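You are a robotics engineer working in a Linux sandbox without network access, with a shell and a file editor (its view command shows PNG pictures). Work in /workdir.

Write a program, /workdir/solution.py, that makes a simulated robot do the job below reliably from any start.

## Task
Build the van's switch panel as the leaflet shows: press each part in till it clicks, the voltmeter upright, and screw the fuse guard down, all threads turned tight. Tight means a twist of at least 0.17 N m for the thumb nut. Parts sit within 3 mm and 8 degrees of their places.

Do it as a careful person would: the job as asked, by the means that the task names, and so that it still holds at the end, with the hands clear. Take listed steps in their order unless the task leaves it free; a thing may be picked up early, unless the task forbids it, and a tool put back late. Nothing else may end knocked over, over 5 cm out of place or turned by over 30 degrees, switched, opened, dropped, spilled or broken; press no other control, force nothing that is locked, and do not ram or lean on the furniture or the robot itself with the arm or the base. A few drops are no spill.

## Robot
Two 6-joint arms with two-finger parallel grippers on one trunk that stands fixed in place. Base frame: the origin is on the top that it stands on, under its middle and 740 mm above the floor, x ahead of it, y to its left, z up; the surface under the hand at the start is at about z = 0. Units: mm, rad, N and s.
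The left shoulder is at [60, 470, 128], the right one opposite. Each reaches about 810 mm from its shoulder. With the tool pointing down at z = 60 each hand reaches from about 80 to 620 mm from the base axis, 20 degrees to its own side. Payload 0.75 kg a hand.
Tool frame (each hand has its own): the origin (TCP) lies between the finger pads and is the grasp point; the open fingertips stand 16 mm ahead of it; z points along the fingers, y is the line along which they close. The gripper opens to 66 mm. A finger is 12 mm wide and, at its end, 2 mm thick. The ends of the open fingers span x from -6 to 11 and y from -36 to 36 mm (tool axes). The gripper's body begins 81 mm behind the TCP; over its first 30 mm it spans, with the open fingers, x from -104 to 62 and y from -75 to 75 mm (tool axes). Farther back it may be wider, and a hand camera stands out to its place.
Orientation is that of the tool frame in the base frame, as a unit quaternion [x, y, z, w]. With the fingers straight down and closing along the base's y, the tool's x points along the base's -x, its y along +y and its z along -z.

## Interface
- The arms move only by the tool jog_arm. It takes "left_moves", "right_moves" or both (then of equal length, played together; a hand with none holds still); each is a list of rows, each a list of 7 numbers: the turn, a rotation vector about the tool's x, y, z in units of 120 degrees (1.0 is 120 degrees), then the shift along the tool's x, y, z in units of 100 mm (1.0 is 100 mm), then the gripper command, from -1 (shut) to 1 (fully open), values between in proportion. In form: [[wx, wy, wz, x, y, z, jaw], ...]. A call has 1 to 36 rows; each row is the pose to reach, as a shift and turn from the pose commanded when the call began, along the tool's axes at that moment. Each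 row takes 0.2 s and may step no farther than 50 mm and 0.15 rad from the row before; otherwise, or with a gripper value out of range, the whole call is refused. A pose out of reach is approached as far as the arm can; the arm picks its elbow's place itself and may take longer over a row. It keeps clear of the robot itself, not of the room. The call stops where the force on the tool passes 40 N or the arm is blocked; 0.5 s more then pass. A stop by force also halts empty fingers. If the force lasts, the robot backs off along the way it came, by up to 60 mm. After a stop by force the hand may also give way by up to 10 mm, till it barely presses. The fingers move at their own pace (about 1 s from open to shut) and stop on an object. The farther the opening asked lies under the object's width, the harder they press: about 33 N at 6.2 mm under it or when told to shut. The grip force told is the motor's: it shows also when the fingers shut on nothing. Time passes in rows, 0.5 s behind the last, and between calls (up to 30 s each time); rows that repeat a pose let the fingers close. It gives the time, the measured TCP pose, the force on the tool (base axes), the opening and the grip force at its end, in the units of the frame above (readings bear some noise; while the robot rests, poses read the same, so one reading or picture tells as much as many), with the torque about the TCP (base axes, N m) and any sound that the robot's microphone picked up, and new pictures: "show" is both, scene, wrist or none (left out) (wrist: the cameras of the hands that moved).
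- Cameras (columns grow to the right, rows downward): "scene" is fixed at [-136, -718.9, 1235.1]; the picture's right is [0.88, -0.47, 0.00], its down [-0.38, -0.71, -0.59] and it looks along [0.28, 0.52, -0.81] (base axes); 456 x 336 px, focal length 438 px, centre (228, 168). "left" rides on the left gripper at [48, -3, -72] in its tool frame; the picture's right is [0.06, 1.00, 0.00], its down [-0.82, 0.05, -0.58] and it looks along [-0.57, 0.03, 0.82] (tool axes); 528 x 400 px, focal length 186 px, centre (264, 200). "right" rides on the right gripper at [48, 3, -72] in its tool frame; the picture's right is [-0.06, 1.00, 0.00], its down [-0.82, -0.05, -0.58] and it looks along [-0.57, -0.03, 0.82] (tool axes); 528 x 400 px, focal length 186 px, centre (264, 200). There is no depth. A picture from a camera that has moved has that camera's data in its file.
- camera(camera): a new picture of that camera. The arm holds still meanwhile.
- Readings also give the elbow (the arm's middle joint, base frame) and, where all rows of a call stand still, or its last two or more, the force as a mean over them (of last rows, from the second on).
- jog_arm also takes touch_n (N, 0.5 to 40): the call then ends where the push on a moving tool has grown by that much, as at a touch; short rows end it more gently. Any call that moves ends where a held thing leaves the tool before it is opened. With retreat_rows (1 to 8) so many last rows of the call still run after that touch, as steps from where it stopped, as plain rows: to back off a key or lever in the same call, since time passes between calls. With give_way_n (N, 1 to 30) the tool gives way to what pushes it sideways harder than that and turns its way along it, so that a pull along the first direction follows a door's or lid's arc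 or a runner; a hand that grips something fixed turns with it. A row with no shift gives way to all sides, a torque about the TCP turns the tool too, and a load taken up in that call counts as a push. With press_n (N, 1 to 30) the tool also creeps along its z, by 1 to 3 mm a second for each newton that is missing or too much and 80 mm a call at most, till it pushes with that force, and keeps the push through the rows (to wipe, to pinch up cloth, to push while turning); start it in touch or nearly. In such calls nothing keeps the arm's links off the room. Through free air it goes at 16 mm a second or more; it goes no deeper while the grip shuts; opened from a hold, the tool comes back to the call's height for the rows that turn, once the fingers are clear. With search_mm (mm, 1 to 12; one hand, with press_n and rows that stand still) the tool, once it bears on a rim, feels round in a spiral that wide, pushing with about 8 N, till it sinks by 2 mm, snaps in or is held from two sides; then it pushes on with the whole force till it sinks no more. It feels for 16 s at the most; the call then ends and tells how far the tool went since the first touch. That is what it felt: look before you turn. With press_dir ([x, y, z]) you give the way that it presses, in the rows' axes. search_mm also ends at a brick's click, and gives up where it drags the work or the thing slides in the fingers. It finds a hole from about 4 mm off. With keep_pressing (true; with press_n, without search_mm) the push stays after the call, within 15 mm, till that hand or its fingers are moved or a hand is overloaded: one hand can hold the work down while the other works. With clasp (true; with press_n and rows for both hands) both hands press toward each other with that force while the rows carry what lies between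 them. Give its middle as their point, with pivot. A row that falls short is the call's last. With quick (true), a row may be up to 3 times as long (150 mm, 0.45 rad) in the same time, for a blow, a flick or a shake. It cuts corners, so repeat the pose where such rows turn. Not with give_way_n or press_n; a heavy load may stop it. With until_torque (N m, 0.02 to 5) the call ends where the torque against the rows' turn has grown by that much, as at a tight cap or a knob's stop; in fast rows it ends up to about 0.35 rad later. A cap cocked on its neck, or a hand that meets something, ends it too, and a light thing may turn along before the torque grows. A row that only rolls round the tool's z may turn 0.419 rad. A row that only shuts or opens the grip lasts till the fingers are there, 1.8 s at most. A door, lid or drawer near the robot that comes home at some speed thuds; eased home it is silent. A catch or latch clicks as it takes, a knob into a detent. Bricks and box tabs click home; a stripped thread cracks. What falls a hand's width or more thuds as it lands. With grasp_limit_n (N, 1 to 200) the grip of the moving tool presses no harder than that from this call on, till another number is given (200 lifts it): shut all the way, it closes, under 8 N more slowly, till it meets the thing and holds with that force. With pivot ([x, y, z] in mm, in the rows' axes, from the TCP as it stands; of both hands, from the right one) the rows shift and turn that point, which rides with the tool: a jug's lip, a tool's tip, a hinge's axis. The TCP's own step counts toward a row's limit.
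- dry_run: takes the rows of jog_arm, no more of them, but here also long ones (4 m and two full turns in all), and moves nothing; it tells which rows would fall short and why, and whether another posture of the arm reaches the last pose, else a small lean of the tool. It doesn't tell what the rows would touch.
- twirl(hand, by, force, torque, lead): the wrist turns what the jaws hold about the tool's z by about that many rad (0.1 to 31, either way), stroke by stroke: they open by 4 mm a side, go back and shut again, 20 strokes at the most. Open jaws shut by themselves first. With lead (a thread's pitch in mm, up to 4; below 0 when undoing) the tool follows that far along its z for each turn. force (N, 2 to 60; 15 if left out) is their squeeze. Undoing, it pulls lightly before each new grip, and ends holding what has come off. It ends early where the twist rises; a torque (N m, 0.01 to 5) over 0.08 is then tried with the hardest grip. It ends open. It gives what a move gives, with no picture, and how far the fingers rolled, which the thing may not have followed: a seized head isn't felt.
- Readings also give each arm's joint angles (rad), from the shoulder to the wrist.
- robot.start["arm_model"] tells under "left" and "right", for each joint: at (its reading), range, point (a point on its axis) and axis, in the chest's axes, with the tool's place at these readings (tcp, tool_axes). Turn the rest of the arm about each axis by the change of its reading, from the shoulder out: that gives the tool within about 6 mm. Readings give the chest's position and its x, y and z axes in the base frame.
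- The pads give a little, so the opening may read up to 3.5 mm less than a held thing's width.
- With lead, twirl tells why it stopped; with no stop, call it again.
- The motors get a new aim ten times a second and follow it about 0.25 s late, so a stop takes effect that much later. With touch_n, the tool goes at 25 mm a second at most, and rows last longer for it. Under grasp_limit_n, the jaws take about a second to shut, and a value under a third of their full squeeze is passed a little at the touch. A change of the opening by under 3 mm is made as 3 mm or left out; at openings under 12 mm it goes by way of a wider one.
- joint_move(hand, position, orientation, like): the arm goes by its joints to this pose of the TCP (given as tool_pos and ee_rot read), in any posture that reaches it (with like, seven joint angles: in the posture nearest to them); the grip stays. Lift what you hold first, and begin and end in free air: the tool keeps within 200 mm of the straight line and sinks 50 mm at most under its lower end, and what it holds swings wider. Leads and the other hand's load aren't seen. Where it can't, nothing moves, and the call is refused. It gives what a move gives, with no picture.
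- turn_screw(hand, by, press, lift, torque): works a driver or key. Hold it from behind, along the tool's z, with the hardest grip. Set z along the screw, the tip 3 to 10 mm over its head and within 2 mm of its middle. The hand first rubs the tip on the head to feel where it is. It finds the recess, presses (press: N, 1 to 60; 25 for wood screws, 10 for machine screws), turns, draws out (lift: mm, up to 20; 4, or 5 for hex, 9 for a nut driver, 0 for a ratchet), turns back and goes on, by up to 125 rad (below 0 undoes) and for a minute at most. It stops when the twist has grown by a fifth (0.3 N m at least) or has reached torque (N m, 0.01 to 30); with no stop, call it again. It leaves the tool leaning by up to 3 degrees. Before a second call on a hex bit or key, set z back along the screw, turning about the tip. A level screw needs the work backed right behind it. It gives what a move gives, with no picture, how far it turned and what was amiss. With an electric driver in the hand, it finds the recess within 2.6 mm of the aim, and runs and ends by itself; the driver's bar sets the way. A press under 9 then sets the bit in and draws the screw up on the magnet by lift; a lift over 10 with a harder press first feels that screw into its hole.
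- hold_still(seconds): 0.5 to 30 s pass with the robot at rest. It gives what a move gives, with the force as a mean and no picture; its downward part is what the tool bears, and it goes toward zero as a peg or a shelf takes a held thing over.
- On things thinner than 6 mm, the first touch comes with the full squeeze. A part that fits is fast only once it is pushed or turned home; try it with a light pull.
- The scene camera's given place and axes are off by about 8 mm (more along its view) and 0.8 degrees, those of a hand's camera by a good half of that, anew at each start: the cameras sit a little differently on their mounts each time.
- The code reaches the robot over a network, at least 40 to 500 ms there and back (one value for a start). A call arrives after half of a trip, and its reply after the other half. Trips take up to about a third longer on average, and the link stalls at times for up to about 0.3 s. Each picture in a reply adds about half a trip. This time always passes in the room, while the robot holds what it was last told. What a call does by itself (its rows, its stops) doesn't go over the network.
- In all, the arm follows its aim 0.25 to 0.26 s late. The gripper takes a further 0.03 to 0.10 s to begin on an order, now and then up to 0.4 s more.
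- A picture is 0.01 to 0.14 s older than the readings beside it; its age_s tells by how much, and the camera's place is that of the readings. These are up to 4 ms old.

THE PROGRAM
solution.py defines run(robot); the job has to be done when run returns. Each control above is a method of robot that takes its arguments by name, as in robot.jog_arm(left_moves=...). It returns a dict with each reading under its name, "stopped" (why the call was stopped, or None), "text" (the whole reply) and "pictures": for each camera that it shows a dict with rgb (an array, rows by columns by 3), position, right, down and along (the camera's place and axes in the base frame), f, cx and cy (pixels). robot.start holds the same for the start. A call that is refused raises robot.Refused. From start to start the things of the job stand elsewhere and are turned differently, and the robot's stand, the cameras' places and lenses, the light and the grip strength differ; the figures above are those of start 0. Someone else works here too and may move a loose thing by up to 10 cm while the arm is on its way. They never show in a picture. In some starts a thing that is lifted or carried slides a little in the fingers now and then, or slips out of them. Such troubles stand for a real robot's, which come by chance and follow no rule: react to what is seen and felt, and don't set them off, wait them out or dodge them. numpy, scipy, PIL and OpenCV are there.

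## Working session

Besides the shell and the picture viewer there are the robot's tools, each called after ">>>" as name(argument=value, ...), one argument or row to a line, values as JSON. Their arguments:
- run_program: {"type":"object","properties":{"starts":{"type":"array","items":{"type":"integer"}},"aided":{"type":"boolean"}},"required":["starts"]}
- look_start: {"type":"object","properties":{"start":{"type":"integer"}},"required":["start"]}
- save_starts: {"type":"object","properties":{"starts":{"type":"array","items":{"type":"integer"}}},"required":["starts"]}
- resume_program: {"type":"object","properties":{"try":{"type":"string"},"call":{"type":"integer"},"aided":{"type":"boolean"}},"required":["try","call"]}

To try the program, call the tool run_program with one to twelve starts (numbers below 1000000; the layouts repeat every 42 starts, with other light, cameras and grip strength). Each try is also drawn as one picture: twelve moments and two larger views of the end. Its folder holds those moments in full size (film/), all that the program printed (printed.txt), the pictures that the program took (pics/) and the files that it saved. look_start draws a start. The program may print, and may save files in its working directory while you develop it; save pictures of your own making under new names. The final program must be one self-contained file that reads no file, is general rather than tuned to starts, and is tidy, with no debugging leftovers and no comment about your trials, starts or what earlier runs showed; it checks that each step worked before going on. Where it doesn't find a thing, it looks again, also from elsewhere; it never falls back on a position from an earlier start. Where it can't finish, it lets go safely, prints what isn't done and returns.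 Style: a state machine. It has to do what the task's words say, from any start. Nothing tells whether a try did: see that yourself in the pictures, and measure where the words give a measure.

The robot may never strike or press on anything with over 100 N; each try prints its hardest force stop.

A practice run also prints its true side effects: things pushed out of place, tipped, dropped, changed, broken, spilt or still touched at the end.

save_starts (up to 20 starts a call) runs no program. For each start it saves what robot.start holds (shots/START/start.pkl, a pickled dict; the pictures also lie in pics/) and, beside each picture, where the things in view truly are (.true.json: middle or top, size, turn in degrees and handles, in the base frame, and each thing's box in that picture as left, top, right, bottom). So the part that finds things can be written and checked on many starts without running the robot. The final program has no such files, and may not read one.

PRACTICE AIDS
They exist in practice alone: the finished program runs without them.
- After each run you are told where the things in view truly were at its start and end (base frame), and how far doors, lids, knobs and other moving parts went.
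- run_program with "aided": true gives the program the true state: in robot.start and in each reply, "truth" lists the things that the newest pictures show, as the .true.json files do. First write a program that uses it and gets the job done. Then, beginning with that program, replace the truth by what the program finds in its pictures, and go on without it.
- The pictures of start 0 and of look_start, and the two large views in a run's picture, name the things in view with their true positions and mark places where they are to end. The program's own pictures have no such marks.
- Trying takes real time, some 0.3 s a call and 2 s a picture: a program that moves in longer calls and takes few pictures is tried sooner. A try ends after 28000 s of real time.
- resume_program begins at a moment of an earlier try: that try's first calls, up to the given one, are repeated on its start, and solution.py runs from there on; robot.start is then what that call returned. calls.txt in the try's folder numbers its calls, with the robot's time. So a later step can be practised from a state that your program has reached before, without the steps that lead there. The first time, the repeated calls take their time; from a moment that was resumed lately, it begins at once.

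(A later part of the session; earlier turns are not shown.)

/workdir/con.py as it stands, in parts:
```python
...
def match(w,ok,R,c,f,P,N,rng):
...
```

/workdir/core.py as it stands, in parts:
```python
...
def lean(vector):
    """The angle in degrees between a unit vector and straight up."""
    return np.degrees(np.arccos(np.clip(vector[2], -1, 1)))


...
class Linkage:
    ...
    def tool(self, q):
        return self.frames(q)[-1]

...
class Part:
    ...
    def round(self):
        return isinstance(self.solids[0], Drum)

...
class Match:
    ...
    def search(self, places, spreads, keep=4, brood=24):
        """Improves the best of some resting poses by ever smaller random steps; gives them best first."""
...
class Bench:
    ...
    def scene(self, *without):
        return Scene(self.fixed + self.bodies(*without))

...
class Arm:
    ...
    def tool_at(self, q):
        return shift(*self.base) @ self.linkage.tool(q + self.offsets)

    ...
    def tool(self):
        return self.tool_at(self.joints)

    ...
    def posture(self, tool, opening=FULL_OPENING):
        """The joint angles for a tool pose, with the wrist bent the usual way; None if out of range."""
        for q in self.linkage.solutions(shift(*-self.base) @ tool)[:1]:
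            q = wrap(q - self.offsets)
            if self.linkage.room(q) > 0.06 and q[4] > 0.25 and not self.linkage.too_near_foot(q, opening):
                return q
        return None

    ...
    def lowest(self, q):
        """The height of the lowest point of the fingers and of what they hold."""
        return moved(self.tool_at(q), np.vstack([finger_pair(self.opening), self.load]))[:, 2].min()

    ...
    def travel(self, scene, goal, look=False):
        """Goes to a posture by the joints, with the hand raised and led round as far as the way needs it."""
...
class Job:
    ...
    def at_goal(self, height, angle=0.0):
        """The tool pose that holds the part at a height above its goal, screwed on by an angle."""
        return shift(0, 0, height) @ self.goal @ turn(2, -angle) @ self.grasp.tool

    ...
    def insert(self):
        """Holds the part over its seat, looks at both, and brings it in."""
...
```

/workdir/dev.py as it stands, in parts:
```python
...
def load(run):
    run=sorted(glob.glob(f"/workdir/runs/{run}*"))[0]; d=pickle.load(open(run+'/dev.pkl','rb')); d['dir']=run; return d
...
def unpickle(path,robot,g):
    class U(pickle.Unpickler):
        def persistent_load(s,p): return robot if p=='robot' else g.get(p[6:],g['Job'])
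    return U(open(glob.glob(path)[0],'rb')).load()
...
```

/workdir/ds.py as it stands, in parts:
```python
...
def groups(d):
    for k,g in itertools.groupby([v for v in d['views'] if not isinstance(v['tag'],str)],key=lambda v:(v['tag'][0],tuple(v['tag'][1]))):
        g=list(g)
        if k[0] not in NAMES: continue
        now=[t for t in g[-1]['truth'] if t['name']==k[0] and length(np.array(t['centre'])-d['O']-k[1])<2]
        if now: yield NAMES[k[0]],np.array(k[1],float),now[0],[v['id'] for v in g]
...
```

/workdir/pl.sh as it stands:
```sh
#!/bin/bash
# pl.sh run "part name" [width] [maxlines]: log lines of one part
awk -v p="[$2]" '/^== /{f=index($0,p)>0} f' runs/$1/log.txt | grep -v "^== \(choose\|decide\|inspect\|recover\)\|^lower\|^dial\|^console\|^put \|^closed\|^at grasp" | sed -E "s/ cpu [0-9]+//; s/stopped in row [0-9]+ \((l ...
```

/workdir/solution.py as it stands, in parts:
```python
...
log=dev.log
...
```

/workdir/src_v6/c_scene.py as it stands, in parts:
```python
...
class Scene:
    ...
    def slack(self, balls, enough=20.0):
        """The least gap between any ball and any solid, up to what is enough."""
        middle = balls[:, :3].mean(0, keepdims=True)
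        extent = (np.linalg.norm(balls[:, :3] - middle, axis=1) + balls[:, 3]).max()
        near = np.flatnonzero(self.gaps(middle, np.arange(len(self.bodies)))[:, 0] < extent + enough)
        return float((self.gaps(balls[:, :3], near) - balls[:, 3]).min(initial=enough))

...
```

```bash
cd /workdir && cat > fu.py <<'EOF'
import sys,glob,re
for f in sorted(glob.glob(f'/workdir/runs/{sys.argv[1]}*/log.txt')):
    name=f.split('/')[-2][9:]; part=None; out=[]; cur=None
    for l in open(f):
        m=re.match(r'== (\w+) \[(.*?)\] call (\d+)',l)
        if m:
            st,part,call=m.groups()
            if 'fuse' in part and st=='insert': cur=[f'{name} {part[:3]} c{call}']; out.append(cur); low=None
            if 'fuse' in part and st=='press' and cur is not None: cur.append('P')
            if 'fuse' in part and st=='done' and cur is not None: cur.append('OK')
            if 'fuse' in part and st=='pick' and cur is not None and cur[-1]!='OK': cur.append('pick')
            continue
        if not part or 'fuse' not in part or cur is None: continue
        num=lambda s:[float(x) for x in re.findall(r'-?\d+\.?\d*(?:e-?\d+)?',s)]
        if l.startswith('lower'):
            v=num(l); s=f'L({v[1]:.1f},{v[2]:.1f},{v[3]:.1f}|{v[4]:.0f},{v[5]:.0f},{v[6]:.0f})'
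            if cur[-1].startswith('L'): cur[-1]=s
            else: cur.append(s)
        elif l.startswith('console'): v=num(l); cur.append(f'e({v[0]:.1f},{v[1]:.1f},{v[2]:.1f})')
        elif l.startswith(('seat','close')) and cur[-1]!='OK' and 'truth' in l and len(cur)<11:
            t=num(l.split('truth')[1]); v=num(l.split('q ')[1]); cur.append(f'z{t[2]:.0f}t{t[4]:.0f}')
        elif l.startswith('push') and cur[-1].startswith('P'):
            v=num(l); cur[-1]=f'P({v[2]:.1f},{v[3]:.1f},{v[0]:.0f}N)'
    for c in out: print(' '.join(c[:12]),'...' +c[-1] if len(c)>12 else '')
EOF
python3 fu.py 029
```

```text
46 ora c527 e(-0.5,-0.1,0.0) L(0.1,-1.1,6.7|-1,-1,3) z63t20 P(2.8,2.3,22N) z59t13 P(1.6,2.6,28N) z58t11 P(-0.9,-0.8,26N) OK 
46 red c654 e(-0.0,-0.5,-0.0) L(-0.2,-0.0,5.7|-3,0,6) z61t12 P(-1.2,-0.1,12N) OK 
46 bro c722 e(0.3,-0.4,0.3) L(-0.1,-0.6,5.2|-2,-1,5) z62t18 P(0.5,2.8,26N) z59t0 P(0.3,-0.1,16N) OK 
46 blu c852 e(0.2,-0.2,-0.0) L(-0.2,-0.4,7.5|-2,0,3) z62t18 P(2.3,2.1,20N) z58t12 P(1.4,2.1,30N) z58t7 P(-0.2,0.8,8N) OK 
47 ora c549 e(-0.3,-0.4,0.6) L(0.1,0.2,5.5|-1,2,1) z62t13 P(-2.4,-0.1,26N) OK 
47 red c629 e(-0.3,-0.4,0.4) L(0.9,-1.4,8.9|-0,2,0) z61t15 P(2.7,2.8,24N) z59t17 P(2.5,2.9,28N) z60t14 P(1.4,3.1,28N) z59t14 P(0.8,2.9,28N) P(0.9,2.6,28N) ...OK
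47 bro c837 e(0.3,-1.1,0.3) L(-0.4,0.2,6.0|-1,3,2) z61t20 P(-0.7,0.3,22N) OK 
47 blu c914 e(0.4,-0.9,-0.3) L(0.5,0.0,5.5|-0,-0,5) z61t15 P(-1.3,-0.3,18N) OK 
48 ora c601 e(-0.2,0.2,-0.3) L(0.5,-0.0,8.4|-1,1,2) z63t18 P(-0.3,0.1,16N) OK 
48 red c645 e(0.0,0.2,-0.4) L(-0.2,0.0,6.8|-2,1,4) z62t17 P(0.2,-0.8,22N) OK 
48 bro c714 e(0.0,0.1,-0.3) L(-0.2,-1.5,7.1|-0,-1,0) z62t23 P(3.6,2.6,24N) z59t18 P(2.0,3.4,26N) z60t15 P(3.1,2.7,26N) z59t17 P(0.9,3.4,28N) P(1.3,3.1,26N) ...OK
48 blu c1035 e(0.4,-1.4,-0.3) L(-0.4,-0.1,5.2|-1,0,7) z61t12 P(-0.6,-0.7,20N) OK 
50 ora c515 e(-0.1,-0.6,0.3) L(0.2,-1.5,7.0|-1,1,-0) z61t19 P(3.5,2.2,24N) z59t18 P(1.9,2.8,26N) 
58 ora c531 e(-0.3,-1.3,0.9) L(-0.4,-0.8,6.6|-1,-0,3) z62t18 P(0.9,2.5,22N) z58t10 P(-1.1,-0.5,16N) OK 
58 red c631 e(0.1,-1.2,0.6) L(-0.1,-0.4,6.5|-3,1,4) z61t15 P(-2.1,0.5,12N) OK 
58 bro c677 e(0.1,-1.2,1.0) L(0.8,-1.2,5.0|-1,-1,4) z61t17 P(-2.5,0.1,16N) OK 
58 blu c726 e(0.3,-1.3,1.3) L(0.2,-0.2,7.2|-0,4,1) z62t20 P(1.4,3.2,26N) z59t14 P(2.1,2.9,28N) z59t12 P(0.9,3.0,24N) z59t10 P(-1.0,0.7,12N) OK 
62 ora c692 e(0.1,0.8,-0.2) L(0.3,0.0,6.5|-1,0,5) z62t13 P(0.1,0.0,20N) OK 
62 red c739 e(-0.9,0.9,-0.7) L(-0.1,-1.0,6.2|-2,2,1) z63t16 P(1.7,-1.0,16N) OK 
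62 bro c789 e(-0.6,0.7,-0.9) L(0.3,1.0,6.1|1,1,4) z62t18 P(-1.0,2.5,28N) z59t13 P(-1.6,2.0,30N) z58t12 P(-1.9,2.2,28N) z58t12 P(-1.5,1.8,28N) OK 
62 blu c921 e(-0.6,1.3,-1.1) L(-0.0,-1.1,7.9|-2,3,2) z63t16 P(0.2,-0.9,16N) OK 
63 ora c617 e(0.0,-0.1,0.2) L(0.8,0.4,7.5|-2,3,3) z62t15 P(0.3,-0.5,16N) OK 
63 red c687 e(0.2,-0.5,0.1) L(1.0,-0.2,8.5|-0,1,0) z62t13 P(-1.2,0.1,16N) OK 
63 bro c738 e(0.2,-0.1,0.0) L(-0.1,0.3,6.0|-2,1,5) z62t15 P(-1.5,0.2,16N) OK 
63 blu c786 e(-0.1,-0.0,-0.1) L(0.3,-0.7,6.7|-0,1,3) z62t14 P(-0.2,0.1,12N) OK 
69 ora c537 e(-0.2,-0.5,0.4) L(-0.8,-1.1,6.3|-3,2,5) z61t18 P(2.0,2.9,24N) z59t12 P(1.8,2.5,24N) z58t10 P(-0.9,0.2,12N) OK 
69 red c657 e(-0.2,-0.9,0.4) L(0.4,0.5,5.0|-2,4,2) z62t12 P(1.1,0.9,12N) OK 
69 bro c710 e(-0.2,-0.3,0.4) L(0.0,-0.9,6.7|-0,0,3) z62t19 P(-1.5,-0.4,20N) OK 
69 blu c764 e(0.2,-0.8,1.1) L(-0.2,-0.1,5.2|-1,3,3) z62t17 P(1.1,2.6,22N) z58t11 P(-1.6,0.1,20N) OK 
7 ora c549 e(0.4,0.3,-0.6) L(0.6,-0.7,9.2|-2,-0,7) z61t10 P(1.4,-1.5,22N) OK 
7 red c600 e(0.0,0.4,-1.1) L(-0.1,-0.6,5.7|-1,1,5) z61t17 P(0.1,-1.5,20N) OK 
7 bro c684 e(0.0,0.4,-0.8) L(-0.1,0.0,5.4|-2,5,3) z62t15 P(1.4,-0.4,12N) OK 
7 blu c732 e(0.0,0.0,0.0) L(0.1,0.4,4.1|-2,1,7) z61t12 P(0.6,-0.8,20N) OK 
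70 ora c499 e(-0.3,-0.2,0.2) L(0.0,-0.2,6.5|-2,3,2) z62t20 P(3.0,2.4,24N) z59t13 P(2.8,2.6,22N) z59t10 P(-0.9,-0.6,20N) OK 
70 red c737 e(0.2,-0.3,0.1) L(0.6,-1.3,8.6|1,-2,-0) z63t22 P(3.7,2.5,24N) z59t17 P(3.0,3.0,26N) z59t18 P(1.7,3.2,26N) z60t17 P(2.5,3.2,26N) P(1.1,3.1,28N) ...OK
70 bro c953 e(0.5,-1.4,0.1) L(-0.1,0.2,6.4|-2,0,2) z62t20 P(-0.5,-0.8,26N) OK 
70 blu c1036 e(0.7,-0.5,0.5) L(0.7,1.2,4.7|-2,-5,4) z61t19 P(-3.1,3.8,28N) z59t16 P(-3.3,3.6,22N) z59t17 P(-3.1,3.8,24N) z59t14 P(-2.0,4.2,24N) P(1.3,0.5,18N) ...OK
71 ora c581 e(0.5,0.2,0.7) L(-0.5,0.3,6.5|-2,-0,4) z62t17 P(-0.5,-0.3,16N) OK 
71 red c655 e(-0.0,-0.2,-0.1) L(0.7,-0.5,7.1|-0,0,4) z62t18 P(-0.4,-0.7,24N) OK 
71 bro c704 e(-0.1,-0.5,0.4) L(0.6,-1.0,6.3|-0,2,1) z62t21 P(3.4,2.4,24N) z59t20 P(2.3,2.9,26N) z59t20 P(1.4,3.0,28N) z59t20 P(1.3,3.2,28N) P(-0.0,3.3,26N) ...pick
77 ora c604 e(-0.2,-0.1,0.3) L(1.0,-0.3,6.5|0,-1,3) z62t16 P(-0.9,1.0,8N) OK 
77 red c650 e(-0.1,-0.4,0.3) L(-0.3,-0.6,7.1|-2,-1,4) z62t15 P(-0.6,-0.1,16N) OK 
77 bro c723 e(0.2,-0.3,0.1) L(0.2,-0.6,5.4|-4,2,5) z62t17 P(1.0,2.4,26N) z58t10 P(-0.7,-0.5,20N) OK 
77 blu c830 e(0.5,-0.4,0.5) L(0.7,-0.1,6.2|0,-1,2) z62t18 P(-1.0,-0.2,16N) OK 
```

```bash
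cd /workdir && for s in 63 77 47; do for c in orange red blue; do echo "-- $s $c"; awk -v p="[$c fuse]" '/^== /{f=index($0,p)>0; if($2=="done"||$2=="locate")n++} f' runs/029_start$s/log.txt | grep "^lower\|^push\|^seat" | head -14 | sed -E "s/([0-9]\.[0-9])[0-9]+/\1/g; s/  */ /g; s/\[ /[/g; s/ \]/]/g; s/\[0\. 0\.\]//g" | cut -c1-110 | tail -10; done; done | head -90
```

```text
-- 63 orange
lower 5.3 [0.7 0.4 7.4] [-1.5 2.9 2.8]
seat v145 q 0.6 [-45.1 110.4 60.8] [0.0 0.2 -0. 2.3 -0.8 5.1] truth [-45. 110. 62.] yaw 90.0 tilt 15
push 0.0 [1.2 5.1 5.9] [1.5 4.9]  [0.4 -0.5 4.] []
push 0.0 [1.6 5.0 5.8] [1.5 4.9]  [-0.8 0. 4.9] []
push 4.0 [3.0 4.1 5.4] [1. 3.2]  [-0.2 2.2 4.3] []
push 8.0 [4.4 1.9 5.2] [0.5 1.6] [-0.7 0.] [-0.5 1.5 9.3] []
push 12.0 [0.2 2.4 2.4]  [-2.5 0.] [2.5 0.8 15.8] []
push 12.0 [0.0 2.5 1.4]  [-2.5 -1.0] [0.6 2.2 17.2] []
push 16.0 [0.2 0.0 -0.5]  [-2.5 -2.1] [-0.3 4.5 17.9] ['snap']
push 16.0 [-0.2 0.3 -0.5]  [-2.5 -2.1] [2.5 -0.8 13.5] ['snap']
-- 63 red
seat v158 q 0.5 [-46.2 70.6 61.1] [0.0 0.0 -0.0 1.6 0.1 5.3] truth [-45. 71. 62.] yaw 90.0 tilt 13
push 0.0 [0.5 1.9 6.7] [-0.0 2.3]  [-0.2 -0.8 2.] []
push 0.0 [-0.4 1.4 6.4] [-0.0 2.3]  [-0.6 0.1 3.2] []
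push 4.0 [0.1 -1.3 5.8] [-0.0 1.5]  [-1. 1.3 5.8] []
push 8.0 [-0.5 0.0 5.3] [-0.0 0.7] [0. 1.3] [-0.1 -1.4 8.7] []
push 12.0 [0.1 -1.2 3.7] [-0. 0.] [0. 1.3] [-1.6 0. 12.6] []
push 12.0 [-0.9 -0.8 3.6] [-0. 0.] [0. 1.5] [0. -5.7 9.9] []
push 16.0 [-1.4 -2.2 1.5] [-0. 0.] [0. 1.5] [-0.2 -5.7 19.3] []
push 16.0 [-1.4 -1.6 0.1] [-0. 0.] [0.3 2.3] [2.7 -8.6 11.8] ['snap']
push 16.0 [-1.6 -1.2 0.1] [-0. 0.] [0.6 2.5] [1.4 -8.3 11.4] ['snap']
-- 63 blue
lower 5.3 [0.2 -0.6 6.8] [-0.2 0.1 3.3]
lower 4.1 [0.2 -0.6 6.6] [-0.5 0.8 3.1]
seat v172 q 0.5 [-45.3 -11.8 61.1] [0.0 -0.2 0. -2.8 -0.6 5.4] truth [-46. -12. 62.] yaw 90.0 tilt 14
push 0.0 [0.9 -4.7 9.1] [0.9 -5.1]  [-0.8 2.2 1.4] []
push 4.0 [1.5 -0.0 6.8] [0.6 -3.4]  [1. -1. 0.8] []
push 4.0 [1.0 -4.5 6.4] [0.6 -3.4] [0. -1.6] [-1.2 3. 4.9] []
push 8.0 [0.3 -1.4 5.7] [0.3 -1.7] [0. -1.5] [1.8 -2.5 7.9] []
push 12.0 [1.1 -0.0 3.0] [0. -0.] [0. -1.5] [-0.2 -0.1 17.9] []
push 12.0 [1.1 -0.3 -0.] [0. -0.] [-0.0 -1.5] [0.4 -2.1 17.5] ['snap']
push 12.0 [1.0 -0.2 0.0] [0. -0.] [-0.1 -1.5] [0.7 -1.8 8.2] ['snap']
-- 77 orange
lower 6.5 [0.8 -0.5 7.3] [-1.2 -0.8 2.]
lower 5.3 [0.7 -0.5 6.7] [-0.7 0.7 2.7]
lower 4.1 [0.9 -0.3 6.5] [0. -1.2 3.4]
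seat v137 q 0.5 [-45.6 105.8 60.9] [0.0 -0.2 0.0 -2.2 -0.4 5.1] truth [-45. 105. 62.] yaw 90.0 tilt 16
push 0.0 [1.2 -4.8 7.2] [0.6 -4.6]  [0.3 -0.5 0.7] []
push 0.0 [0.5 -5.0 6.5] [0.6 -4.6]  [-0.5 -0.5 3.3] []
push 4.0 [-0.4 -3.5 5.8] [0.4 -3.1]  [0.8 -2.4 3.7] []
push 8.0 [-0.9 -1.4 3.4] [0.2 -1.5]  [-0.5 0.3 14.] []
push 8.0 [-0.9 -1.0 0.9] [0.2 -1.5] [0.1 0.] [-1.9 1.2 15.] ['snap']
push 8.0 [-0.6 -0.9 0.9] [0.2 -1.5] [0.2 0.] [-3.1 4.1 11.8] ['snap']
-- 77 red
lower 5.3 [-0.3 -0.5 7.1] [-2.3 -0.9 3.8]
seat v144 q 0.6 [-45.8 66. 60.8] [0.0 -0.3 0.0 -2.9 -0.2 5.0] truth [-46. 66. 62.] yaw 90.0 tilt 15
push 0.0 [1.0 -4.6 6.6] [0.5 -5.7]  [-1.4 0.5 1.2] []
push 0.0 [1.1 -6.2 6.2] [0.5 -5.7] [0. -0.0] [-0.1 -0.3 6.1] []
push 4.0 [0.6 -4.3 5.7] [0.3 -3.8] [0. -0.0] [2.4 -3.6 4.1] []
push 8.0 [1.0 -1.4 5.4] [0.1 -1.9] [0. -0.0] [0.6 -2.1 7.8] []
push 12.0 [1.5 0.1 3.5] [0. -0.] [0. -0.0] [1.3 -2.3 17.2] []
push 12.0 [1.2 -1.2 3.1] [0. -0.] [-0.3 -0.0] [0.9 -0.9 19.1] []
push 16.0 [1.2 -0.6 -0.0] [0. -0.] [-0.6 0.0] [1.9 -2.6 21.7] ['snap']
push 16.0 [1.0 -0.6 -0.0] [0. -0.] [-0.7 0.0] [4. -4.8 13.6] ['snap']
-- 77 blue
seat v173 q 0.5 [-44.8 -6.4 60.8] [0.0 0.2 0.0 2.5 -1.1 5.0] truth [-45. -6. 62.] yaw 90.0 tilt 18
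push 0.0 [1.0 6.7 7.3] [1.6 5.2]  [0.4 0.7 -0.5] []
push 0.0 [1.6 5.2 7.3] [1.6 5.2] [0. -0.3] [-1.2 2.4 0.2] []
push 4.0 [1.4 3. 6.6] [1.0 3.5] [0. -0.3] [0.2 0.6 3.6] []
push 8.0 [1.4 1.5 5.3] [0.5 1.7] [0. -0.3] [-0.5 2.1 10.7] []
push 8.0 [1.1 2.4 5.2] [0.5 1.7] [0. -0.3] [2.4 -3.3 6.7] []
push 12.0 [1.2 0.5 3.4]  [0. -0.3] [-1. 4.8 14.6] []
push 12.0 [1.1 0.6 3.4]  [-0.1 -0.3] [0.8 -1.5 18.1] []
push 16.0 [0.6 -0.8 -0.2]  [-0.2 -0.3] [1.9 -1.1 18.] ['snap']
push 16.0 [0.8 -1.0 -0.2]  [-0.2 -0.3] [-0.5 1.3 15.8] ['snap']
-- 47 orange
seat v124 q 0.5 [-46.4 109.5 61.1] [0.0 0.0 -0. 1.4 0.4 5.4] truth [-46. 110. 62.] yaw 90.0 tilt 13
push 0.0 [0.1 1.3 6.7] [-0.3 2.1]  [0.7 -0.5 -0.3] []
push 0.0 [-0.2 0.4 6.3] [-0.3 2.1]  [0.8 -0.8 4.1] []
push 4.0 [-0.1 0.3 5.3] [-0.2 1.4] [0. 0.4] [0.3 -0.8 10.2] []
push 4.0 [-0.1 0.1 5.3] [-0.2 1.4] [0. 0.5] [0.3 -1.7 10.6] []
push 8.0 [-0.4 -0.6 4.6] [-0.1 0.7] [0. 0.7] [-0.6 -3. 13.8] []
push 12.0 [-0.5 -1.9 3.0] [-0. 0.] [0. 0.9] [0.7 -5.1 17.8] []
push 12.0 [-0.5 -1.9 2.9] [-0. 0.] [0. 1.6] [-0.6 -4. 19.5] []
push 16.0 [-0.6 -1.8 2.9] [-0. 0.] [0. 2.2] [3.6 -9. 15.6] []
push 20.0 [-0.7 -2. 2.8] [-0. 0.] [0. 2.5] [1.3 -7. 25.3] []
-- 47 red
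push 0.0 [0.2 3.2 5.4] [1.1 3.2] [0.0 0.] [-1.1 0.2 5.8] []
push 4.0 [2.5 1.2 5.5] [0.7 2.1] [0.0 0.] [-0.5 1.8 6.3] []
push 8.0 [-0.3 3.2 2.8] [0.3 1.0] [-0.5 0.] [-0.3 3.7 14.1] []
push 8.0 [-0.3 3.2 2.8] [0.3 1.0] [-0.5 -0.7] [-1.6 6.2 18.2] []
push 12.0 [-0.1 3.1 2.8]  [-0.5 -1.5] [-4.8 13.6 20.5] []
push 16.0 [-0.0 2.8 2.8]  [-0.5 -2.5] [-4.3 12. 24.5] []
push 18.0 [0.1 2.8 2.8]  [-0.5 -2.5] [-3.3 9.7 26.7] []
push 20.0 [0.1 2.7 2.7]  [-0.5 -2.5] [-3.4 8.5 32.2] []
push 22.0 [0.1 2.7 2.8]  [-0.5 -2.5] [-5.1 13.1 30.8] []
push 24.0 [0.1 2.6 2.8]  [-0.5 -2.5] [-2.2 7.5 38.8] []
-- 47 blue
seat v175 q 0.6 [-46.1 -11.9 60.8] [-0.0 -0.2 0.0 -2.8 0.1 5.0] truth [-46. -11. 61.] yaw 90.0 tilt 15
```

```bash
cd /workdir
python3 - <<'EOF'
import glob,re,collections
for f in sorted(glob.glob('/workdir/runs/029*/log.txt')):
    last=None; out=[]
    for l in open(f):
        if l.startswith('push'): last=l
        m=re.match(r'== done \[(.*?)\]',l)
        if m and last:
            v=[float(x) for x in re.findall(r'-?\d+\.?\d*(?:e-?\d+)?',last)]
            s=re.search(r"\[('.*)?\]$",last.strip()).group(0)
            out.append(f"{m.group(1)[:2]}:{v[3]:.1f}/{v[0]:.0f}"+('' if s=="['snap']" else s)); last=None
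    print(f.split('/')[-2][9:],' '.join(out))
EOF
grep -h "^wrench" runs/029*/log.txt | sed -E 's/  */ /g' | cut -c1-130 | head -40; ./pl.sh 029_start46 guard 170 14
```

```text
46 ye:0.2/12 bl:0.1/16 gr:0.3/12 re:0.3/16 vo:0.0/24 ch:-0.3/24 ou:-0.2/16 kn:1.3/16 or:-0.8/26 re:-0.1/12 br:-0.1/16 bl:0.8/8
47 ye:0.1/12 bl:0.3/8 gr:0.4/16 re:0.6/16 vo:-0.0/20 ch:-0.1/16 ou:-0.5/24 kn:0.9/12 or:-0.1/26 re:0.0/16 br:0.3/22 bl:-0.3/18
48 ye:0.6/12 bl:0.5/16 gr:0.7/12 re:0.6/20 vo:-0.0/24 ch:-0.2/16 ou:-0.5/16 kn:1.3/16 or:0.1/16 re:-0.8/22 br:-0.4/22 bl:-0.7/20
50 ye:-0.0/16 bl:0.1/12 gr:0.0/16 re:0.2/12 vo:-0.2/24 ch:-0.0/20 ou:-0.3/20 kn:0.7/18
58 ye:0.0/12 bl:0.1/16 gr:0.4/16 re:0.4/16 vo:-0.2/24 ch:-0.2/16 ou:-0.5/22 kn:0.8/16 or:-0.5/16 re:0.5/12 br:0.1/16 bl:0.7/12
62 ye:0.7/12 bl:0.5/12 gr:0.3/12 re:0.3/16 vo:-0.5/20 ch:-0.8/20 ou:-0.4/24 kn:1.0/12 or:0.0/20 re:-1.0/16 br:1.8/28[] bl:-0.9/16
63 ye:0.4/12 bl:0.4/12 gr:0.6/12 re:0.5/8 vo:-0.4/16 ch:-0.5/16 ou:-0.5/20 kn:0.7/8 or:-0.5/16 re:0.1/16 br:0.2/16 bl:0.1/12
69 ye:0.6/8 bl:0.5/12 gr:0.5/16 re:0.5/12 vo:-0.2/22 ch:-0.3/20 ou:0.0/20 kn:1.2/12 or:0.2/12 re:0.9/12 br:-0.4/20 bl:0.1/20
7 ye:0.5/12 bl:0.1/16 gr:1.0/12 re:0.8/8 vo:-0.1/20 ch:-0.1/20 ou:-0.2/16 kn:1.3/20 or:-1.5/22 re:-1.5/20 br:-0.4/12 bl:-0.8/20
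70 ye:0.6/12 bl:0.4/16 gr:0.6/20 re:0.7/12 vo:-0.1/20 ch:-0.5/20 ou:-0.2/18 kn:1.2/16 or:-0.6/20 re:0.2/12 br:-0.8/26 bl:0.5/18
71 ye:0.2/12 bl:0.3/12 gr:0.3/12 re:0.1/12 vo:-0.3/20 ch:-0.5/16 ou:-0.6/22 kn:1.0/18 or:-0.3/16 re:-0.7/24
77 ye:1.3/12 bl:0.2/12 gr:0.2/16 re:0.8/12 vo:0.1/22 ch:0.1/20 ou:-0.3/16 kn:1.1/20 or:1.0/8 re:-0.1/16 br:-0.5/20 bl:-0.2/16
wrench [0.24 0.32 0.31] [-1.6 -0.4 0.6] 23.5
wrench [0.14 0.1 0.17 0.25 0.24 0.29 0.28 0.18 0.15 0.09 0.13 0.18] [ 2.7 -1.7 -0.1] 21.8
wrench [0.2 0.07 0.14 0.23 0.31 0.32] [-0.3 -2.8 0.5] 23.2
wrench [0.09 0.21 0.29 0.37] [0.2 0.9 0.5] 23.2
wrench [0.08 0.14 0.23 0.25 0.31 0.34] [-0.1 -3.2 0.6] 23.2
wrench [0.07 0.17 0.25 0.35 0.41] [ 0.9 -0.6 -0.6] 23.2
wrench [0.07 0.15 0.25 0.23 0.27 0.28 0.14 0.01 0.02 0.15 0.18 0.21] [ 1.1 -1.2 0.4] 21.6
wrench [0.23 0.13 0.13 0.19 0.31 0.38] [ 1.9 1.3 -2.5] 23.2
wrench [0.14 0.12 0.12 0.14 0.1 0.11 0.11 0.14 0.14 0.08 0.11 0.1 ] [0.5 0.5 2. ] 23.8
wrench [0.06 0.1 0.09 0.17 0.21 0.17 0.2 0.14 0.15 0.02 0.11 0.21] [-1.1 -0.3 2.9] 23.2
wrench [0.15 0.19 0.24 0.29] [ 0.9 -2.3 -0.6] 23.2
wrench [0.25 0.29 0.32] [ 2. -1.5 0.2] 23.2
wrench [0.13 0.17 0.21 0.23 0.17 0.34 0.38] [ 0.1 -2.1 1.8] 23.3
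wrench [0.28 0.35] [ 1.1 -0.5 -0.1] 23.1
wrench [0.12 0.02 0.14 0.15 0.18 0.24 0.31 0.28 0.31 0.09 0.08 0.12] [-1.3 -2.5 0.8] 22.9
wrench [0. 0.09 0.17 0.18 0.21 0.24 0.28 0.19 0.01 0.05 0.13 0.1 ] [-0.2 -2.2 -0.4] 21.8
wrench [ 0.19 -0.05 0.07 0.15 0.21 0.28 0.37] [ 1.2 -1.2 0.4] 23.4
wrench [0.25 0.35] [1.4 2. 0.2] 23.2
wrench [0.18 0.13 0.12 0.15 0.18 0.21 0.25 0.27 0.26 0.26 0.08 0.12] [-1.7 -1.5 0.4] 23.3
wrench [0.22 0.14 0.09 0.08 0.15 0.21 0.29 0.27 0.26 0.26 0.07 0.08] [-2.7 -1.6 0. ] 23.3
wrench [0.21 0.19 0.08 0.13 0.18 0.25 0.24 0.25 0.27] [-1.6 -0.8 -0.5] 23.5
wrench [0.17 0.08 0.12 0.15 0.18 0.2 0.23 0.26 0.3 0.22 0.14 0.12] [ 2.1 -0.7 -0.1] 23.0
wrench [0.18 0.17 0.11 0.11 0.14 0.27 0.36] [ 0.5 1.3 -0.5] 23.5
wrench [0.25 0.2 0.15 0.12 0.28 0.33] [ 0.9 -1.7 2.2] 23.2
wrench [0.21 0.14 0.14 0.21 0.31 0.35] [-0.2 0.3 4. ] 23.2
wrench [0.21 0.16 0.15 0.27 0.38] [ 1.9 -0.1 2.6] 23.2
wrench [0.01 0.11 0.15 0.18 0.28 0.31 0.39] [ 0. -0.6 0.6] 23.2
== locate 934 t 2027.0 view 180
close v180 q 0.68 [63.9 -311. 17.5] [0.3 -0.1 0.2] 0 truth [65. -310. 18.] yaw -88.0 tilt 0
== pick 940 t 2054.0 view 183
plan 0.2 right tilt 12 lean 12 True 10.0
pre v183 q 0.65 [63.6 -311.7 18.] [-0.3 -0.6 -0.0] truth [65. -310. 18.] yaw -88.0 tilt 0
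hand v184 q 0.59 [64.8 -311.6 48.2] [0. -0. -0. -0.0 0.1 -0.1] 25.0 truth [67. -309. 49.] yaw -88.0 tilt 0
decide 0.1 [-46. 49.5 62.] 12.15709507354204
== insert 952 t 2074.9 view 185
hand v185 q 0.49 [-47.3 48.4 90.1] [-0. -0. 0. -0.1 -0.0 -0.1] 25.0 truth [-48. 50. 89.] yaw -90.0 tilt 1
seat v186 q 0.27 [-45. 49. 62.8] [0.0 -0. 0. -0.5 -0.9 0.8] truth [-45. 50. 62.] yaw -90.0 tilt 0
== locate 972 t 2104.1 view 187
close v187 q 0.14 [-45.4 48.9 61.4] [-0.4 0.4 -2.6] 0 truth [-45. 50. 62.] yaw -90.0 tilt 0
found guard 0.51 [129.5 95.2 12.6] 2
SETBACK it is not where it was seen
```

```bash
cd /workdir && for f in runs/029*/log.txt; do awk '/^== /{g=index($0,"[guard]")>0} g&&/^seat/{print FILENAME, $0}' $f | cut -c9-130 | head -2; done; grep -ho "'[a-z]*'" runs/029*/log.txt | sort | uniq -c; grep -n "def fit_at_seat" -A32 src/e_find.py; cat fs.py; cat exp/sub.py
```

```text
_start46/log.txt seat v186 q 0.27 [-45.   49.   62.8] [ 0.03 -0.    0.   -0.52 -0.95  0.8 ] truth [-45.  50.  62.] yaw -90
_start47/log.txt seat v182 q 0.47 [-46.5  49.3  60.6] [ 0.    0.    0.01 -0.15  0.47 -1.38] truth [-46.  49.  62.] yaw -90
_start48/log.txt seat v204 q 0.47 [-46.2  49.7  61.7] [ 0.02  0.    0.    0.21  0.15 -0.31] truth [-46.  49.  62.] yaw -90
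_start58/log.txt seat v172 q 0.41 [-46.4  48.9  62.5] [-0.    0.01  0.   -0.55  0.45  0.52] truth [-46.  49.  62.] yaw -90
_start62/log.txt seat v200 q 0.63 [-46.1  49.7  63.6] [ 0.01  0.   -0.    0.22  0.15  1.55] truth [-46.  51.  63.] yaw -90
_start63/log.txt seat v180 q 0.70 [-46.3  49.8  64.2] [-0.03  0.01 -0.    0.33  0.29  2.25] truth [-46.  50.  62.] yaw -90
_start69/log.txt seat v172 q 0.54 [-46.1  49.2  61.4] [-0.   -0.01  0.   -0.25  0.07 -0.55] truth [-46.  49.  62.] yaw -90
_start7/log.txt seat v174 q 0.54 [-45.7  49.3  61.3] [ 0.01 -0.01 -0.   -0.2  -0.26 -0.68] truth [-46.  49.  62.] yaw 90.0
_start70/log.txt seat v286 q 0.48 [-46.2  49.5  62. ] [-0.   -0.    0.   -0.02  0.15 -0.03] truth [-46.  49.  62.] yaw 90.
_start77/log.txt seat v180 q 0.61 [-45.7  51.   60.9] [ 0.   -0.01  0.    1.46 -0.32 -1.06] truth [-46.  50.  62.] yaw -90
      3 'guard'
    291 'snap'
368:def fit_at_seat(part, looks):
369-    """The pose of a part that stands in its seat, and the fit's quality. A fuse may lean along its slot."""
370-    guesses = [(0, shift(0, 0, height) @ part.seat, (0.04, 0.04, 0.02, 0.7, 0.7, 2), part.seat)
371-               for height in np.arange(0, part.halfway + 2, 3)]
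372-    if part.kind == "fuse":
373-        guesses = []
374-        for height, angle in ((0, 0), (2.5, 0), (2.5, -10), (2.5, 10), (5.5, 0), (5.5, -17), (5.5, 17)):
375-            tips = shift(0, 0, height - part.half[2]) @ part.seat
376-            place = tips @ turn_deg(1, angle) @ shift(0, 0, part.half[2])
377-            guesses.append((0, place, (0.005 + 0.008 * height, 0.01 + 0.01 * height, 0.03, 0.7, 0.7, 0.3), tips))
378-    return best_fit(part, looks, guesses)
379-
380-
381-def dial_marks():
382-    """Points on the dark marks of the voltmeter's face, with x towards the top of its scale."""
383-    def stroke(start, end):
384-        return np.linspace(start, end, int(2 * length(np.subtract(end, start))) + 1)
385-
386-    def ray(degrees, inner, outer):
387-        return carry(turn_deg(2, degrees), stroke((inner, 0, 0), (outer, 0, 0)))
388-
389-    marks = [ray(15 * i, 12.3, 13.7) for i in range(-8, 9)] + [ray(120, -1.5, 11.5)]
390-    marks += [stroke((-11.7, 0, 0), (-6.2, y, 0)) for y in (-2.2, 2.2)]
391-    marks += [ray(60 * i, 8.3, 8.3) + stroke((-1, y, 0), (1, y, 0)) for i in range(-2, 2) for y in (-1.1, 1.1)]
392-    return np.vstack(marks)
393-
394-
395-DIAL_MARKS, DIAL_PITCH = dial_marks(), 0.25
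396-
397-
398-def read_dial(part, place, looks):
399-    """The angle in degrees from the voltmeter's x to the top of its scale; None if that is not seen."""
400-    steps = np.arange(-20, 20, DIAL_PITCH)
import cv2,glob,sys,os
from sheet import sheet
r=sorted(glob.glob('runs/'+sys.argv[1]+'*'),key=len)[0]; f=sorted(glob.glob(r+'/f/*.png'))
if len(sys.argv)>2: ids=eval(sys.argv[2]); f=[x for x in f if int(os.path.basename(x)[:3]) in ids]
sheet([cv2.resize(cv2.imread(x),(150,150),interpolation=cv2.INTER_AREA) for x in f],10,'view/a.png',1,[os.path.basename(x)[:-4] for x in f])
import os
START=int(os.getcwd().split('start')[-1])
class Exp(Job):
    def screw(self):
        arm,part=self.arm,self.part
        h=self.lower(); self.check_grip(self.look())
        if START%2:
            arm.feel_in(3,6); dev.reply(arm,difference(self.goal,self.held_place())); log(arm.reply['text'][:300]); self.check_grip(self.look())
        for by in (3,6,31,31,31):
            arm.twirl(by,force=15,torque=TIGHT,lead=1.0)
            dev.reply(arm,(self.held_place()-self.goal)[:3,3],arm.reply[arm.name+'_moment']); log(arm.reply['text'][:400]); self.look(); log(dev.truth(part,part.seat))
            if arm.reply['stopped']: break
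        self.let_go(); self.look(); log(dev.truth(part,part.seat))
        return self.done
    def choose(self):
        if not getattr(self,'cut',0):
            self.cut=1
            keep=('fuse',) if START in FUSES else ('guard','nut')
            for p in self.bench.parts:
                if p.kind not in keep: p.done=True
        return Job.choose(self)
FUSES=(3,4,5,7)
def run(robot):
    robot=dev.Rec(robot); job=Exp(robot); dev.G['_g']['Exp']=Exp
    dev.STATE['stop']=lambda j,n: (dev.STATE.get('t') or 0)>1100
    try: job.run(job.calibrate)
    finally: dev.save()
```

```bash
cd /workdir && ./pl.sh 029_start62 outlet 170 24; echo; ./pl.sh 029_start62 charger 170 14 | tail -9; echo; ./pl.sh 029_start63 "orange fuse" 170 9;  ./pl.sh 029_start7 "brown fuse" 170 12
```

```text
== locate 485 t 1182.2 view 124
close v124 q 0.55 [164.7 -250.5 14.1] [0.0 0.1 0.1] 81 truth [166. -250. 16.] yaw 98.0 tilt 81
== pick 489 t 1202.2 view 127
plan 17.1 right tilt 92 lean 20 False 6
pre v127 q 0.45 [164.4 -250.9 13.8] [-0.3 -0.5 -0.0] truth [166. -250. 16.] yaw 98.0 tilt 81
hand v128 q 0.45 [165.1 -252.3 41.4] [-0. 0. 0. 0.2 -0.1 0.1] 43.1 truth [166. -251. 44.] yaw 97.0 tilt 81
decide 16.9 [-195. -40. 17.73] 7.1
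== put_down 502 t 1233.6 view 129
SETBACK the right arm was stopped: the arm was blocked
hand v129 q 0.53 [46.9 -132.5 125.5] [0.1 -0.0 -0.1 -0.4 2.3 -0.1] 43.0 truth [47. -132. 127.] yaw 117.0 tilt 87
decide 17.0 [-195. -40. 17.73] 15.0
== put_down 508 t 1251.5 view 130
hand v130 q 0.76 [-197.1 -40.4 37.3] [-0. -0. -0. 0.0 -0. -0.0] 43.0 truth [-197. -42. 37.] yaw 150.0 tilt 90
== locate 515 t 1272.5 view 131
close v131 q 0.73 [-191.5 -46.8 17.7] [4.0 -7.0 1.2] 80 truth [-192. -49. 17.] yaw 158.0 tilt 80
== pick 520 t 1297.7 view 134
plan 4.6 left tilt 45 lean 35 True 10.0
pre v134 q 0.82 [-191.2 -47.4 15.4] [0.3 -0.5 -1.0] truth [-192. -49. 17.] yaw 158.0 tilt 80
hand v135 q 0.74 [-189.2 -45.1 43.3] [0. -0. -0. -0.1 -0.0 0.0] 34.2 truth [-190. -47. 45.] yaw 159.0 tilt 81
decide 4.0 [-112. -60. 26.] 44.96110777418162
== put_down 533 t 1330.3 view 136
hand v136 q 0.85 [-113.7 -59.2 47.3] [0. 0. 0. -0.0 -0.0 0.] 34.2 truth [-113. -60. 48.] yaw 116.0 tilt 1
== locate 541 t 1352.7 view 137
close v137 q 0.85 [-110.6 -60.3 27.1] [1.2 -1.1 1.0] 0 truth [-111. -61. 26.] yaw 116.0 tilt 0

SETBACK the right arm was stopped: the held thing left the tool
== locate 431 t 1098.4 view 117
close v117 q 0.57 [-135.9 -456.3 16.9] [-4.1 2.0 0.4] 1 truth [-133. -457. 17.] yaw 138.0 tilt 0
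== pick 436 t 1119.4 view 120
plan 0.3 right tilt 0 lean 0 True 10.0
pre v120 q 0.50 [-136.7 -455.9 16.6] [-0.7 0.4 -0.3] truth [-133. -457. 17.] yaw 138.0 tilt 0
hand v121 q 0.59 [-136.8 -455.7 46.8] [-0. 0. -0. -0.0 0.0 0.0] 34.2 truth [-133. -456. 47.] yaw 138.0 tilt 0
decide 0.0 [33.9 -130. 46.5] 0.05163773180634622
== insert 446 t 1135.9 view 122

== locate 568 t 1314.8 view 130
close v130 q 0.75 [-161.6 327. 2.1] [0.3 0.3 -0.2] 88 truth [-162. 327. 3.] yaw 170.0 tilt 90
== pick 574 t 1343.0 view 133
SETBACK there is no way to grip it
== locate 578 t 1352.6 view 133
close v133 q 0.82 [-161.7 327. 2.1] [-0.0 0.0 -0.0] 90 truth [-162. 327. 3.] yaw 170.0 tilt 90
== pick 583 t 1372.4 view 136
plan 7.0 left tilt 90 lean 0 False 6
pre v136 q 0.74 [-161.4 326.7 2.] [0.2 -0.3 -0.0] truth [-162. 327. 3.] yaw 170.0 tilt 90
== locate 636 t 1622.4 view 141
close v141 q 0.65 [-160. 423.3 1.6] [0.7 0.4 -0.6] 87 truth [-163. 423. 3.] yaw 165.0 tilt 90
== pick 640 t 1647.8 view 144
SETBACK there is no way to grip it
== locate 644 t 1656.3 view 144
close v144 q 0.60 [-159.5 423.5 1.3] [0.5 0.1 -0.2] 89 truth [-163. 423. 3.] yaw 165.0 tilt 90
== pick 648 t 1672.5 view 147
SETBACK there is no way to grip it
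== locate 652 t 1681.4 view 147
close v147 q 0.73 [-160. 423.5 2.3] [-0.5 0.0 1.] 87 truth [-163. 423. 3.] yaw 165.0 tilt 90
== pick 656 t 1700.3 view 150
plan 8.9 left tilt 87 lean 20 False 6
```

```bash
cd /workdir && ./pl.sh 029_start71 "brown fuse" 170 400 | tail -12; cat t64.py | head -20; cat > /tmp/q.py <<'EOF'
import sys; sys.path.insert(0,'/workdir')
import dev,pickle,numpy as np,glob,core
from core import *
def job_at(run,call):
    class R: start=pickle.load(open('/workdir/shots/0/start.pkl','rb'))
    return dev.unpickle(f'/workdir/runs/{run}/m/{call}.pkl',R,vars(core))
import os
print(sorted(int(f[:-4]) for f in os.listdir('/workdir/runs/029_start62/m') if 495<int(f[:-4])<512))
for c in (502,503,504,507,508):
    try: d=job_at('029_start62',c)
    except IndexError: continue
    j=d['job']; a=j.arm; print(c,d['state'],a.joints,a.aim,a.force,a.tool[:3,3],lean(-a.tool[:3,2]))
    if c==502:
        q=a.posture(j.at_goal(20),a.opening-2); print('goal',q,a.linkage.low,a.linkage.high)
EOF
python3 /tmp/q.py; sed -n 503,506p runs/029_start62/calls.txt | cut -c1-300
```

```text
push 22.0 [0.52 0.3 2.7] [0. -0.] [0. 0.] [1.6 -1.4 33.6] []
push 24.0 [0.47 0.3 2.7] [0. -0.] [0. 0.] [-1.9 5.6 27.1] []
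push 26.0 [0.57 0.3 2.7] [0. -0.] [0. 0.] [1. -0.3 39.2] []
SETBACK it did not click home
== locate 1230 t 3347.9 view 207
close v207 q 0.45 [-45. 29.3 63.4] [-0.6 0.0 5.5] 174 truth [-45. 30. 59.] yaw 90.0 tilt 19
== pick 1234 t 3368.0 view 210
plan 20.0 right tilt 173 lean 0 False 6
pre v210 q 0.46 [-45.7 29. 63.5] [-0.6 -0.4 -0.0] truth [-45. 30. 59.] yaw 90.0 tilt 19
SETBACK the fingers did not close on it
== finish 1251 t 3422.8 view 211
== report 1252 t 3428.9 view 211
import dev,core,numpy as np
from core import *
G=dict(vars(core)); G['Exp']=core.Job
def job_at(run,call): return dev.unpickle(f'runs/{run}/m/{call}.pkl',None,G)['job']
def selfgap(arm,q):
    fr=arm.linkage.frames(q); H=moved(fr[-1],np.vstack([BODY_BALLS,finger_pair(66)]))
    up=carry(fr[1],[(0,0,z) for z in range(0,301,20)]); g=np.linalg.norm(H[:,None,:3]-up,axis=2)-H[:,3:]
    i,j=np.unravel_index(g.argmin(),g.shape); loc=carry(inverse(fr[0]),H[:,:3]); 
    col=np.hypot(np.hypot(loc[:,0],loc[:,1]),np.maximum(loc[:,2],0))-H[:,3]; k=col.argmin()
    return f"upper {g.min():.0f} at z{j*20} ball {np.vstack([BODY_BALLS,finger_pair(66)])[i].round()} | column {col.min():.0f} {loc[k].round()} ball {np.vstack([BODY_BALLS,finger_pair(66)])[k].round()}"
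if __name__=='__main__':
  for run,call in (('027_start7',906),('027_start7',912),('027_start38',1139),('027_start38',1147)):
    j=job_at(run,call); a=j.arms[0]; print(run,call,'now',a.joints,selfgap(a,a.joints))
    qs=close_postures(a,j.bench.scene(j.part),j.part)
    for q in qs[:1]:
        print('  goal',q,selfgap(a,q))
        for t in (.2,.4,.6,.8): print('     ',t,selfgap(a,a.joints+(q-a.joints)*t))
  from stats import things
  L=[]
  for s in range(42):
[501, 502, 503, 507, 508]
502 put_down [0.39 0.43 1.59 0.34 0.87 2.34] [0.39 0.39 1.58 0.35 0.87 2.33] [-0.3  0.3 -1.7] [ 162.   -258.87   52.79] 19.179839693070676
goal [1.31 0.4  1.61 0.2  1.07 2.34] [-3.05 -1.82  0.03 -3.05 -1.83 -3.05] [3.05 1.22 3.11 3.05 2.2  3.05]
503 recover [0.73 0.36 1.56 0.22 1.03 2.35] [0.73 0.36 1.56 0.22 1.03 2.35] [ 3.8 -0.2  0.7] [  52.86 -144.87   89.18] 13.546755462058359
507 decide [0.75 0.3  1.49 0.22 1.13 2.37] [0.75 0.28 1.48 0.22 1.13 2.37] [-1.2  0.8 -0.6] [  46.4  -138.01  135.1 ] 14.832927195546977
508 put_down [0.75 0.3  1.49 0.22 1.13 2.37] [0.75 0.28 1.48 0.22 1.13 2.37] [-1.2  0.8 -0.6] [  46.4  -138.01  135.1 ] 14.832927195546977
503 1245.7 s jog_arm
504 1246.5 s jog_arm
505 1248.6 s hold_still
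506 1250.6 s jog_arm
```

```bash
cd /workdir && cat src/c_scene.py && cat > /tmp/q.py <<'EOF'
from t64 import *
j=job_at('029_start62',502); a=j.arm; sc=j.bench.scene(); goal=a.posture(j.at_goal(20),a.opening-2)
print(a.slack(sc,a.joints),a.slack(sc,goal))
def follow(path,look=False):
    for i,q in enumerate(path): print(i,a.tool_at(q)[:3,3].round(),round(a.slack(sc,q),1),round(a.lowest(q)),q)
a.follow=follow
a.travel(sc,goal)
EOF
PYTHONPATH=/workdir python3 /tmp/q.py
```

```text
# ----------------------------------------------------------------------------------------------
# What is in the way
# ----------------------------------------------------------------------------------------------

SIDE_MARGIN = 1.5


def finger_balls():
    """Balls (x, y, z, radius) that cover the finger on the +y side, with y counted from its pad."""
    balls = []
    for back in (0, 3, 6, 10, 15, 21, 28, 36, 46, 58, 72, 86):
        taper = min(back, 55)
        for x in np.linspace(-2.4 - 0.36 * taper, 8.2 + 0.26 * taper, 4):
            balls += [(x, y, FINGERTIP - back, 0.07 * back) for y in (0.1 * taper, 2.2 + 0.38 * back)]
    return np.array(balls)


def body_balls():
    """Balls that cover the gripper's body, its camera and the wrist, in the tool's frame."""
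    blocks = (((-24, 20), (-67, 67), (-92, -89)), ((52, 54), (0, 0), (-86, -80)),
              ((-96, -30), (-15, 15), (-122, -89)))
    balls = [(*point, 16) for block in blocks
             for point in itertools.product(*(np.linspace(a, b, int((b - a) / 16) + 2) for a, b in block))]
    return np.unique(balls + [(0, 0, z, 55) for z in (-140, -170, -200)], axis=0)


FINGER_BALLS, BODY_BALLS = finger_balls(), body_balls()


def finger_pair(opening):
    finger = FINGER_BALLS + (0, opening / 2, 0, 0)
    return np.vstack([finger, finger * (1, -1, 1, 1)])


def moved(frame, balls):
    return np.c_[carry(frame, balls[:, :3]), balls[:, 3]]


class Scene:
    """Placed solids, to keep clear of and to see things against."""

    def __init__(self, bodies):
        self.bodies = bodies
        self.axes = np.array([place[:3, :3] for place, _ in bodies])
        self.middles = np.array([carry(place, solid.middle) for place, solid in bodies])
        self.round = np.array([isinstance(solid, Drum) for _, solid in bodies])
        self.halves = np.array([solid.half for _, solid in bodies]) + SIDE_MARGIN * (abs(self.axes[:, 2]) < 0.9)

    def gaps(self, points, chosen):
        local = abs(np.matmul(points - self.middles[chosen, None], self.axes[chosen]))
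        drums = self.round[chosen]
        local[drums, :, 0], local[drums, :, 1] = np.hypot(local[drums, :, 0], local[drums, :, 1]), -1e3
        beyond = local - self.halves[chosen, None]
        return np.sqrt((np.maximum(beyond, 0) ** 2).sum(2)) + np.minimum(beyond.max(2), 0)

    def slack(self, balls, enough=20.0):
        """The least gap between any ball and any solid, up to what is enough."""
        middle = balls[:, :3].mean(0, keepdims=True)
        extent = (np.linalg.norm(balls[:, :3] - middle, axis=1) + balls[:, 3]).max()
        near = np.flatnonzero(self.gaps(middle, np.arange(len(self.bodies)))[:, 0] < extent + enough)
        return float((self.gaps(balls[:, :3], near) - balls[:, 3]).min(initial=enough))

    def depths(self, eye, rays):
        """How far along each ray each solid begins."""
        return np.array([first_hit([solid], carry(inverse(place), eye), rays @ place[:3, :3])[1]
                         for place, solid in self.bodies])

    def floor(self, x, y):
        """The height of the topmost surface at a place."""
        return 400 - float(self.depths(np.array([x, y, 400.0]), np.array([[0.0, 0.0, -1.0]])).min(initial=400))

Traceback (most recent call last):
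  File "/tmp/q.py", line 1, in <module>
    from t64 import *
  File "/workdir/t64.py", line 1, in <module>
    import dev,core,numpy as np
  File "/workdir/dev.py", line 2, in <module>
    import pickle,numpy as np,cv2,os,time,glob
ModuleNotFoundError: No module named 'cv2'
```

```bash
cd /workdir && cp /tmp/q.py q.py && python3 q.py
```

```text
-2.3211251134778195 20.0
0 [ 162. -259.   57.] -2.4 29 [0.39 0.43 1.59 0.34 0.88 2.34]
1 [ 162. -259.   66.] -1.9 38 [0.39 0.41 1.57 0.33 0.91 2.35]
2 [ 162. -259.   76.] -0.7 48 [0.39 0.4  1.56 0.33 0.93 2.36]
3 [ 162. -259.   80.] 0.8 52 [0.39 0.39 1.55 0.33 0.94 2.36]
4 [ 158. -253.   80.] 0.1 52 [0.4  0.39 1.55 0.32 0.95 2.36]
5 [ 147. -238.   80.] 7.7 52 [0.44 0.39 1.55 0.32 0.95 2.36]
6 [ 128. -213.   80.] 20.0 51 [0.5  0.39 1.55 0.31 0.97 2.36]
7 [ 101. -184.   80.] 12.7 51 [0.59 0.39 1.55 0.3  0.99 2.36]
8 [  67. -152.   80.] -2.3 51 [0.69 0.38 1.56 0.28 1.01 2.36]
9 [  26. -121.   80.] -4.2 51 [0.79 0.38 1.56 0.27 1.04 2.36]
10 [-18. -95.  80.] -1.5 51 [0.9  0.38 1.56 0.25 1.06 2.35]
11 [-63. -74.  81.] -1.5 51 [1.01 0.37 1.56 0.23 1.09 2.35]
12 [-105.  -60.   81.] 11.3 51 [1.11 0.37 1.56 0.22 1.11 2.35]
13 [-141.  -51.   82.] 20.0 51 [1.19 0.37 1.56 0.21 1.13 2.35]
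14 [-169.  -46.   82.] 20.0 52 [1.25 0.36 1.56 0.2  1.14 2.35]
15 [-186.  -44.   82.] 20.0 52 [1.29 0.36 1.56 0.19 1.15 2.35]
16 [-192.  -44.   82.] 20.0 52 [1.31 0.36 1.56 0.19 1.15 2.35]
17 [-192.  -44.   78.] 20.0 47 [1.31 0.37 1.57 0.19 1.14 2.35]
18 [-192.  -43.   66.] 20.0 36 [1.31 0.38 1.59 0.19 1.11 2.34]
19 [-192.  -44.   55.] 20.0 25 [1.31 0.4  1.6  0.2  1.08 2.34]
20 [-192.  -44.   50.] 20.0 20 [1.31 0.4  1.61 0.2  1.07 2.34]
21 [-192.  -44.   50.] 20.0 20 [1.31 0.4  1.61 0.2  1.07 2.34]
```

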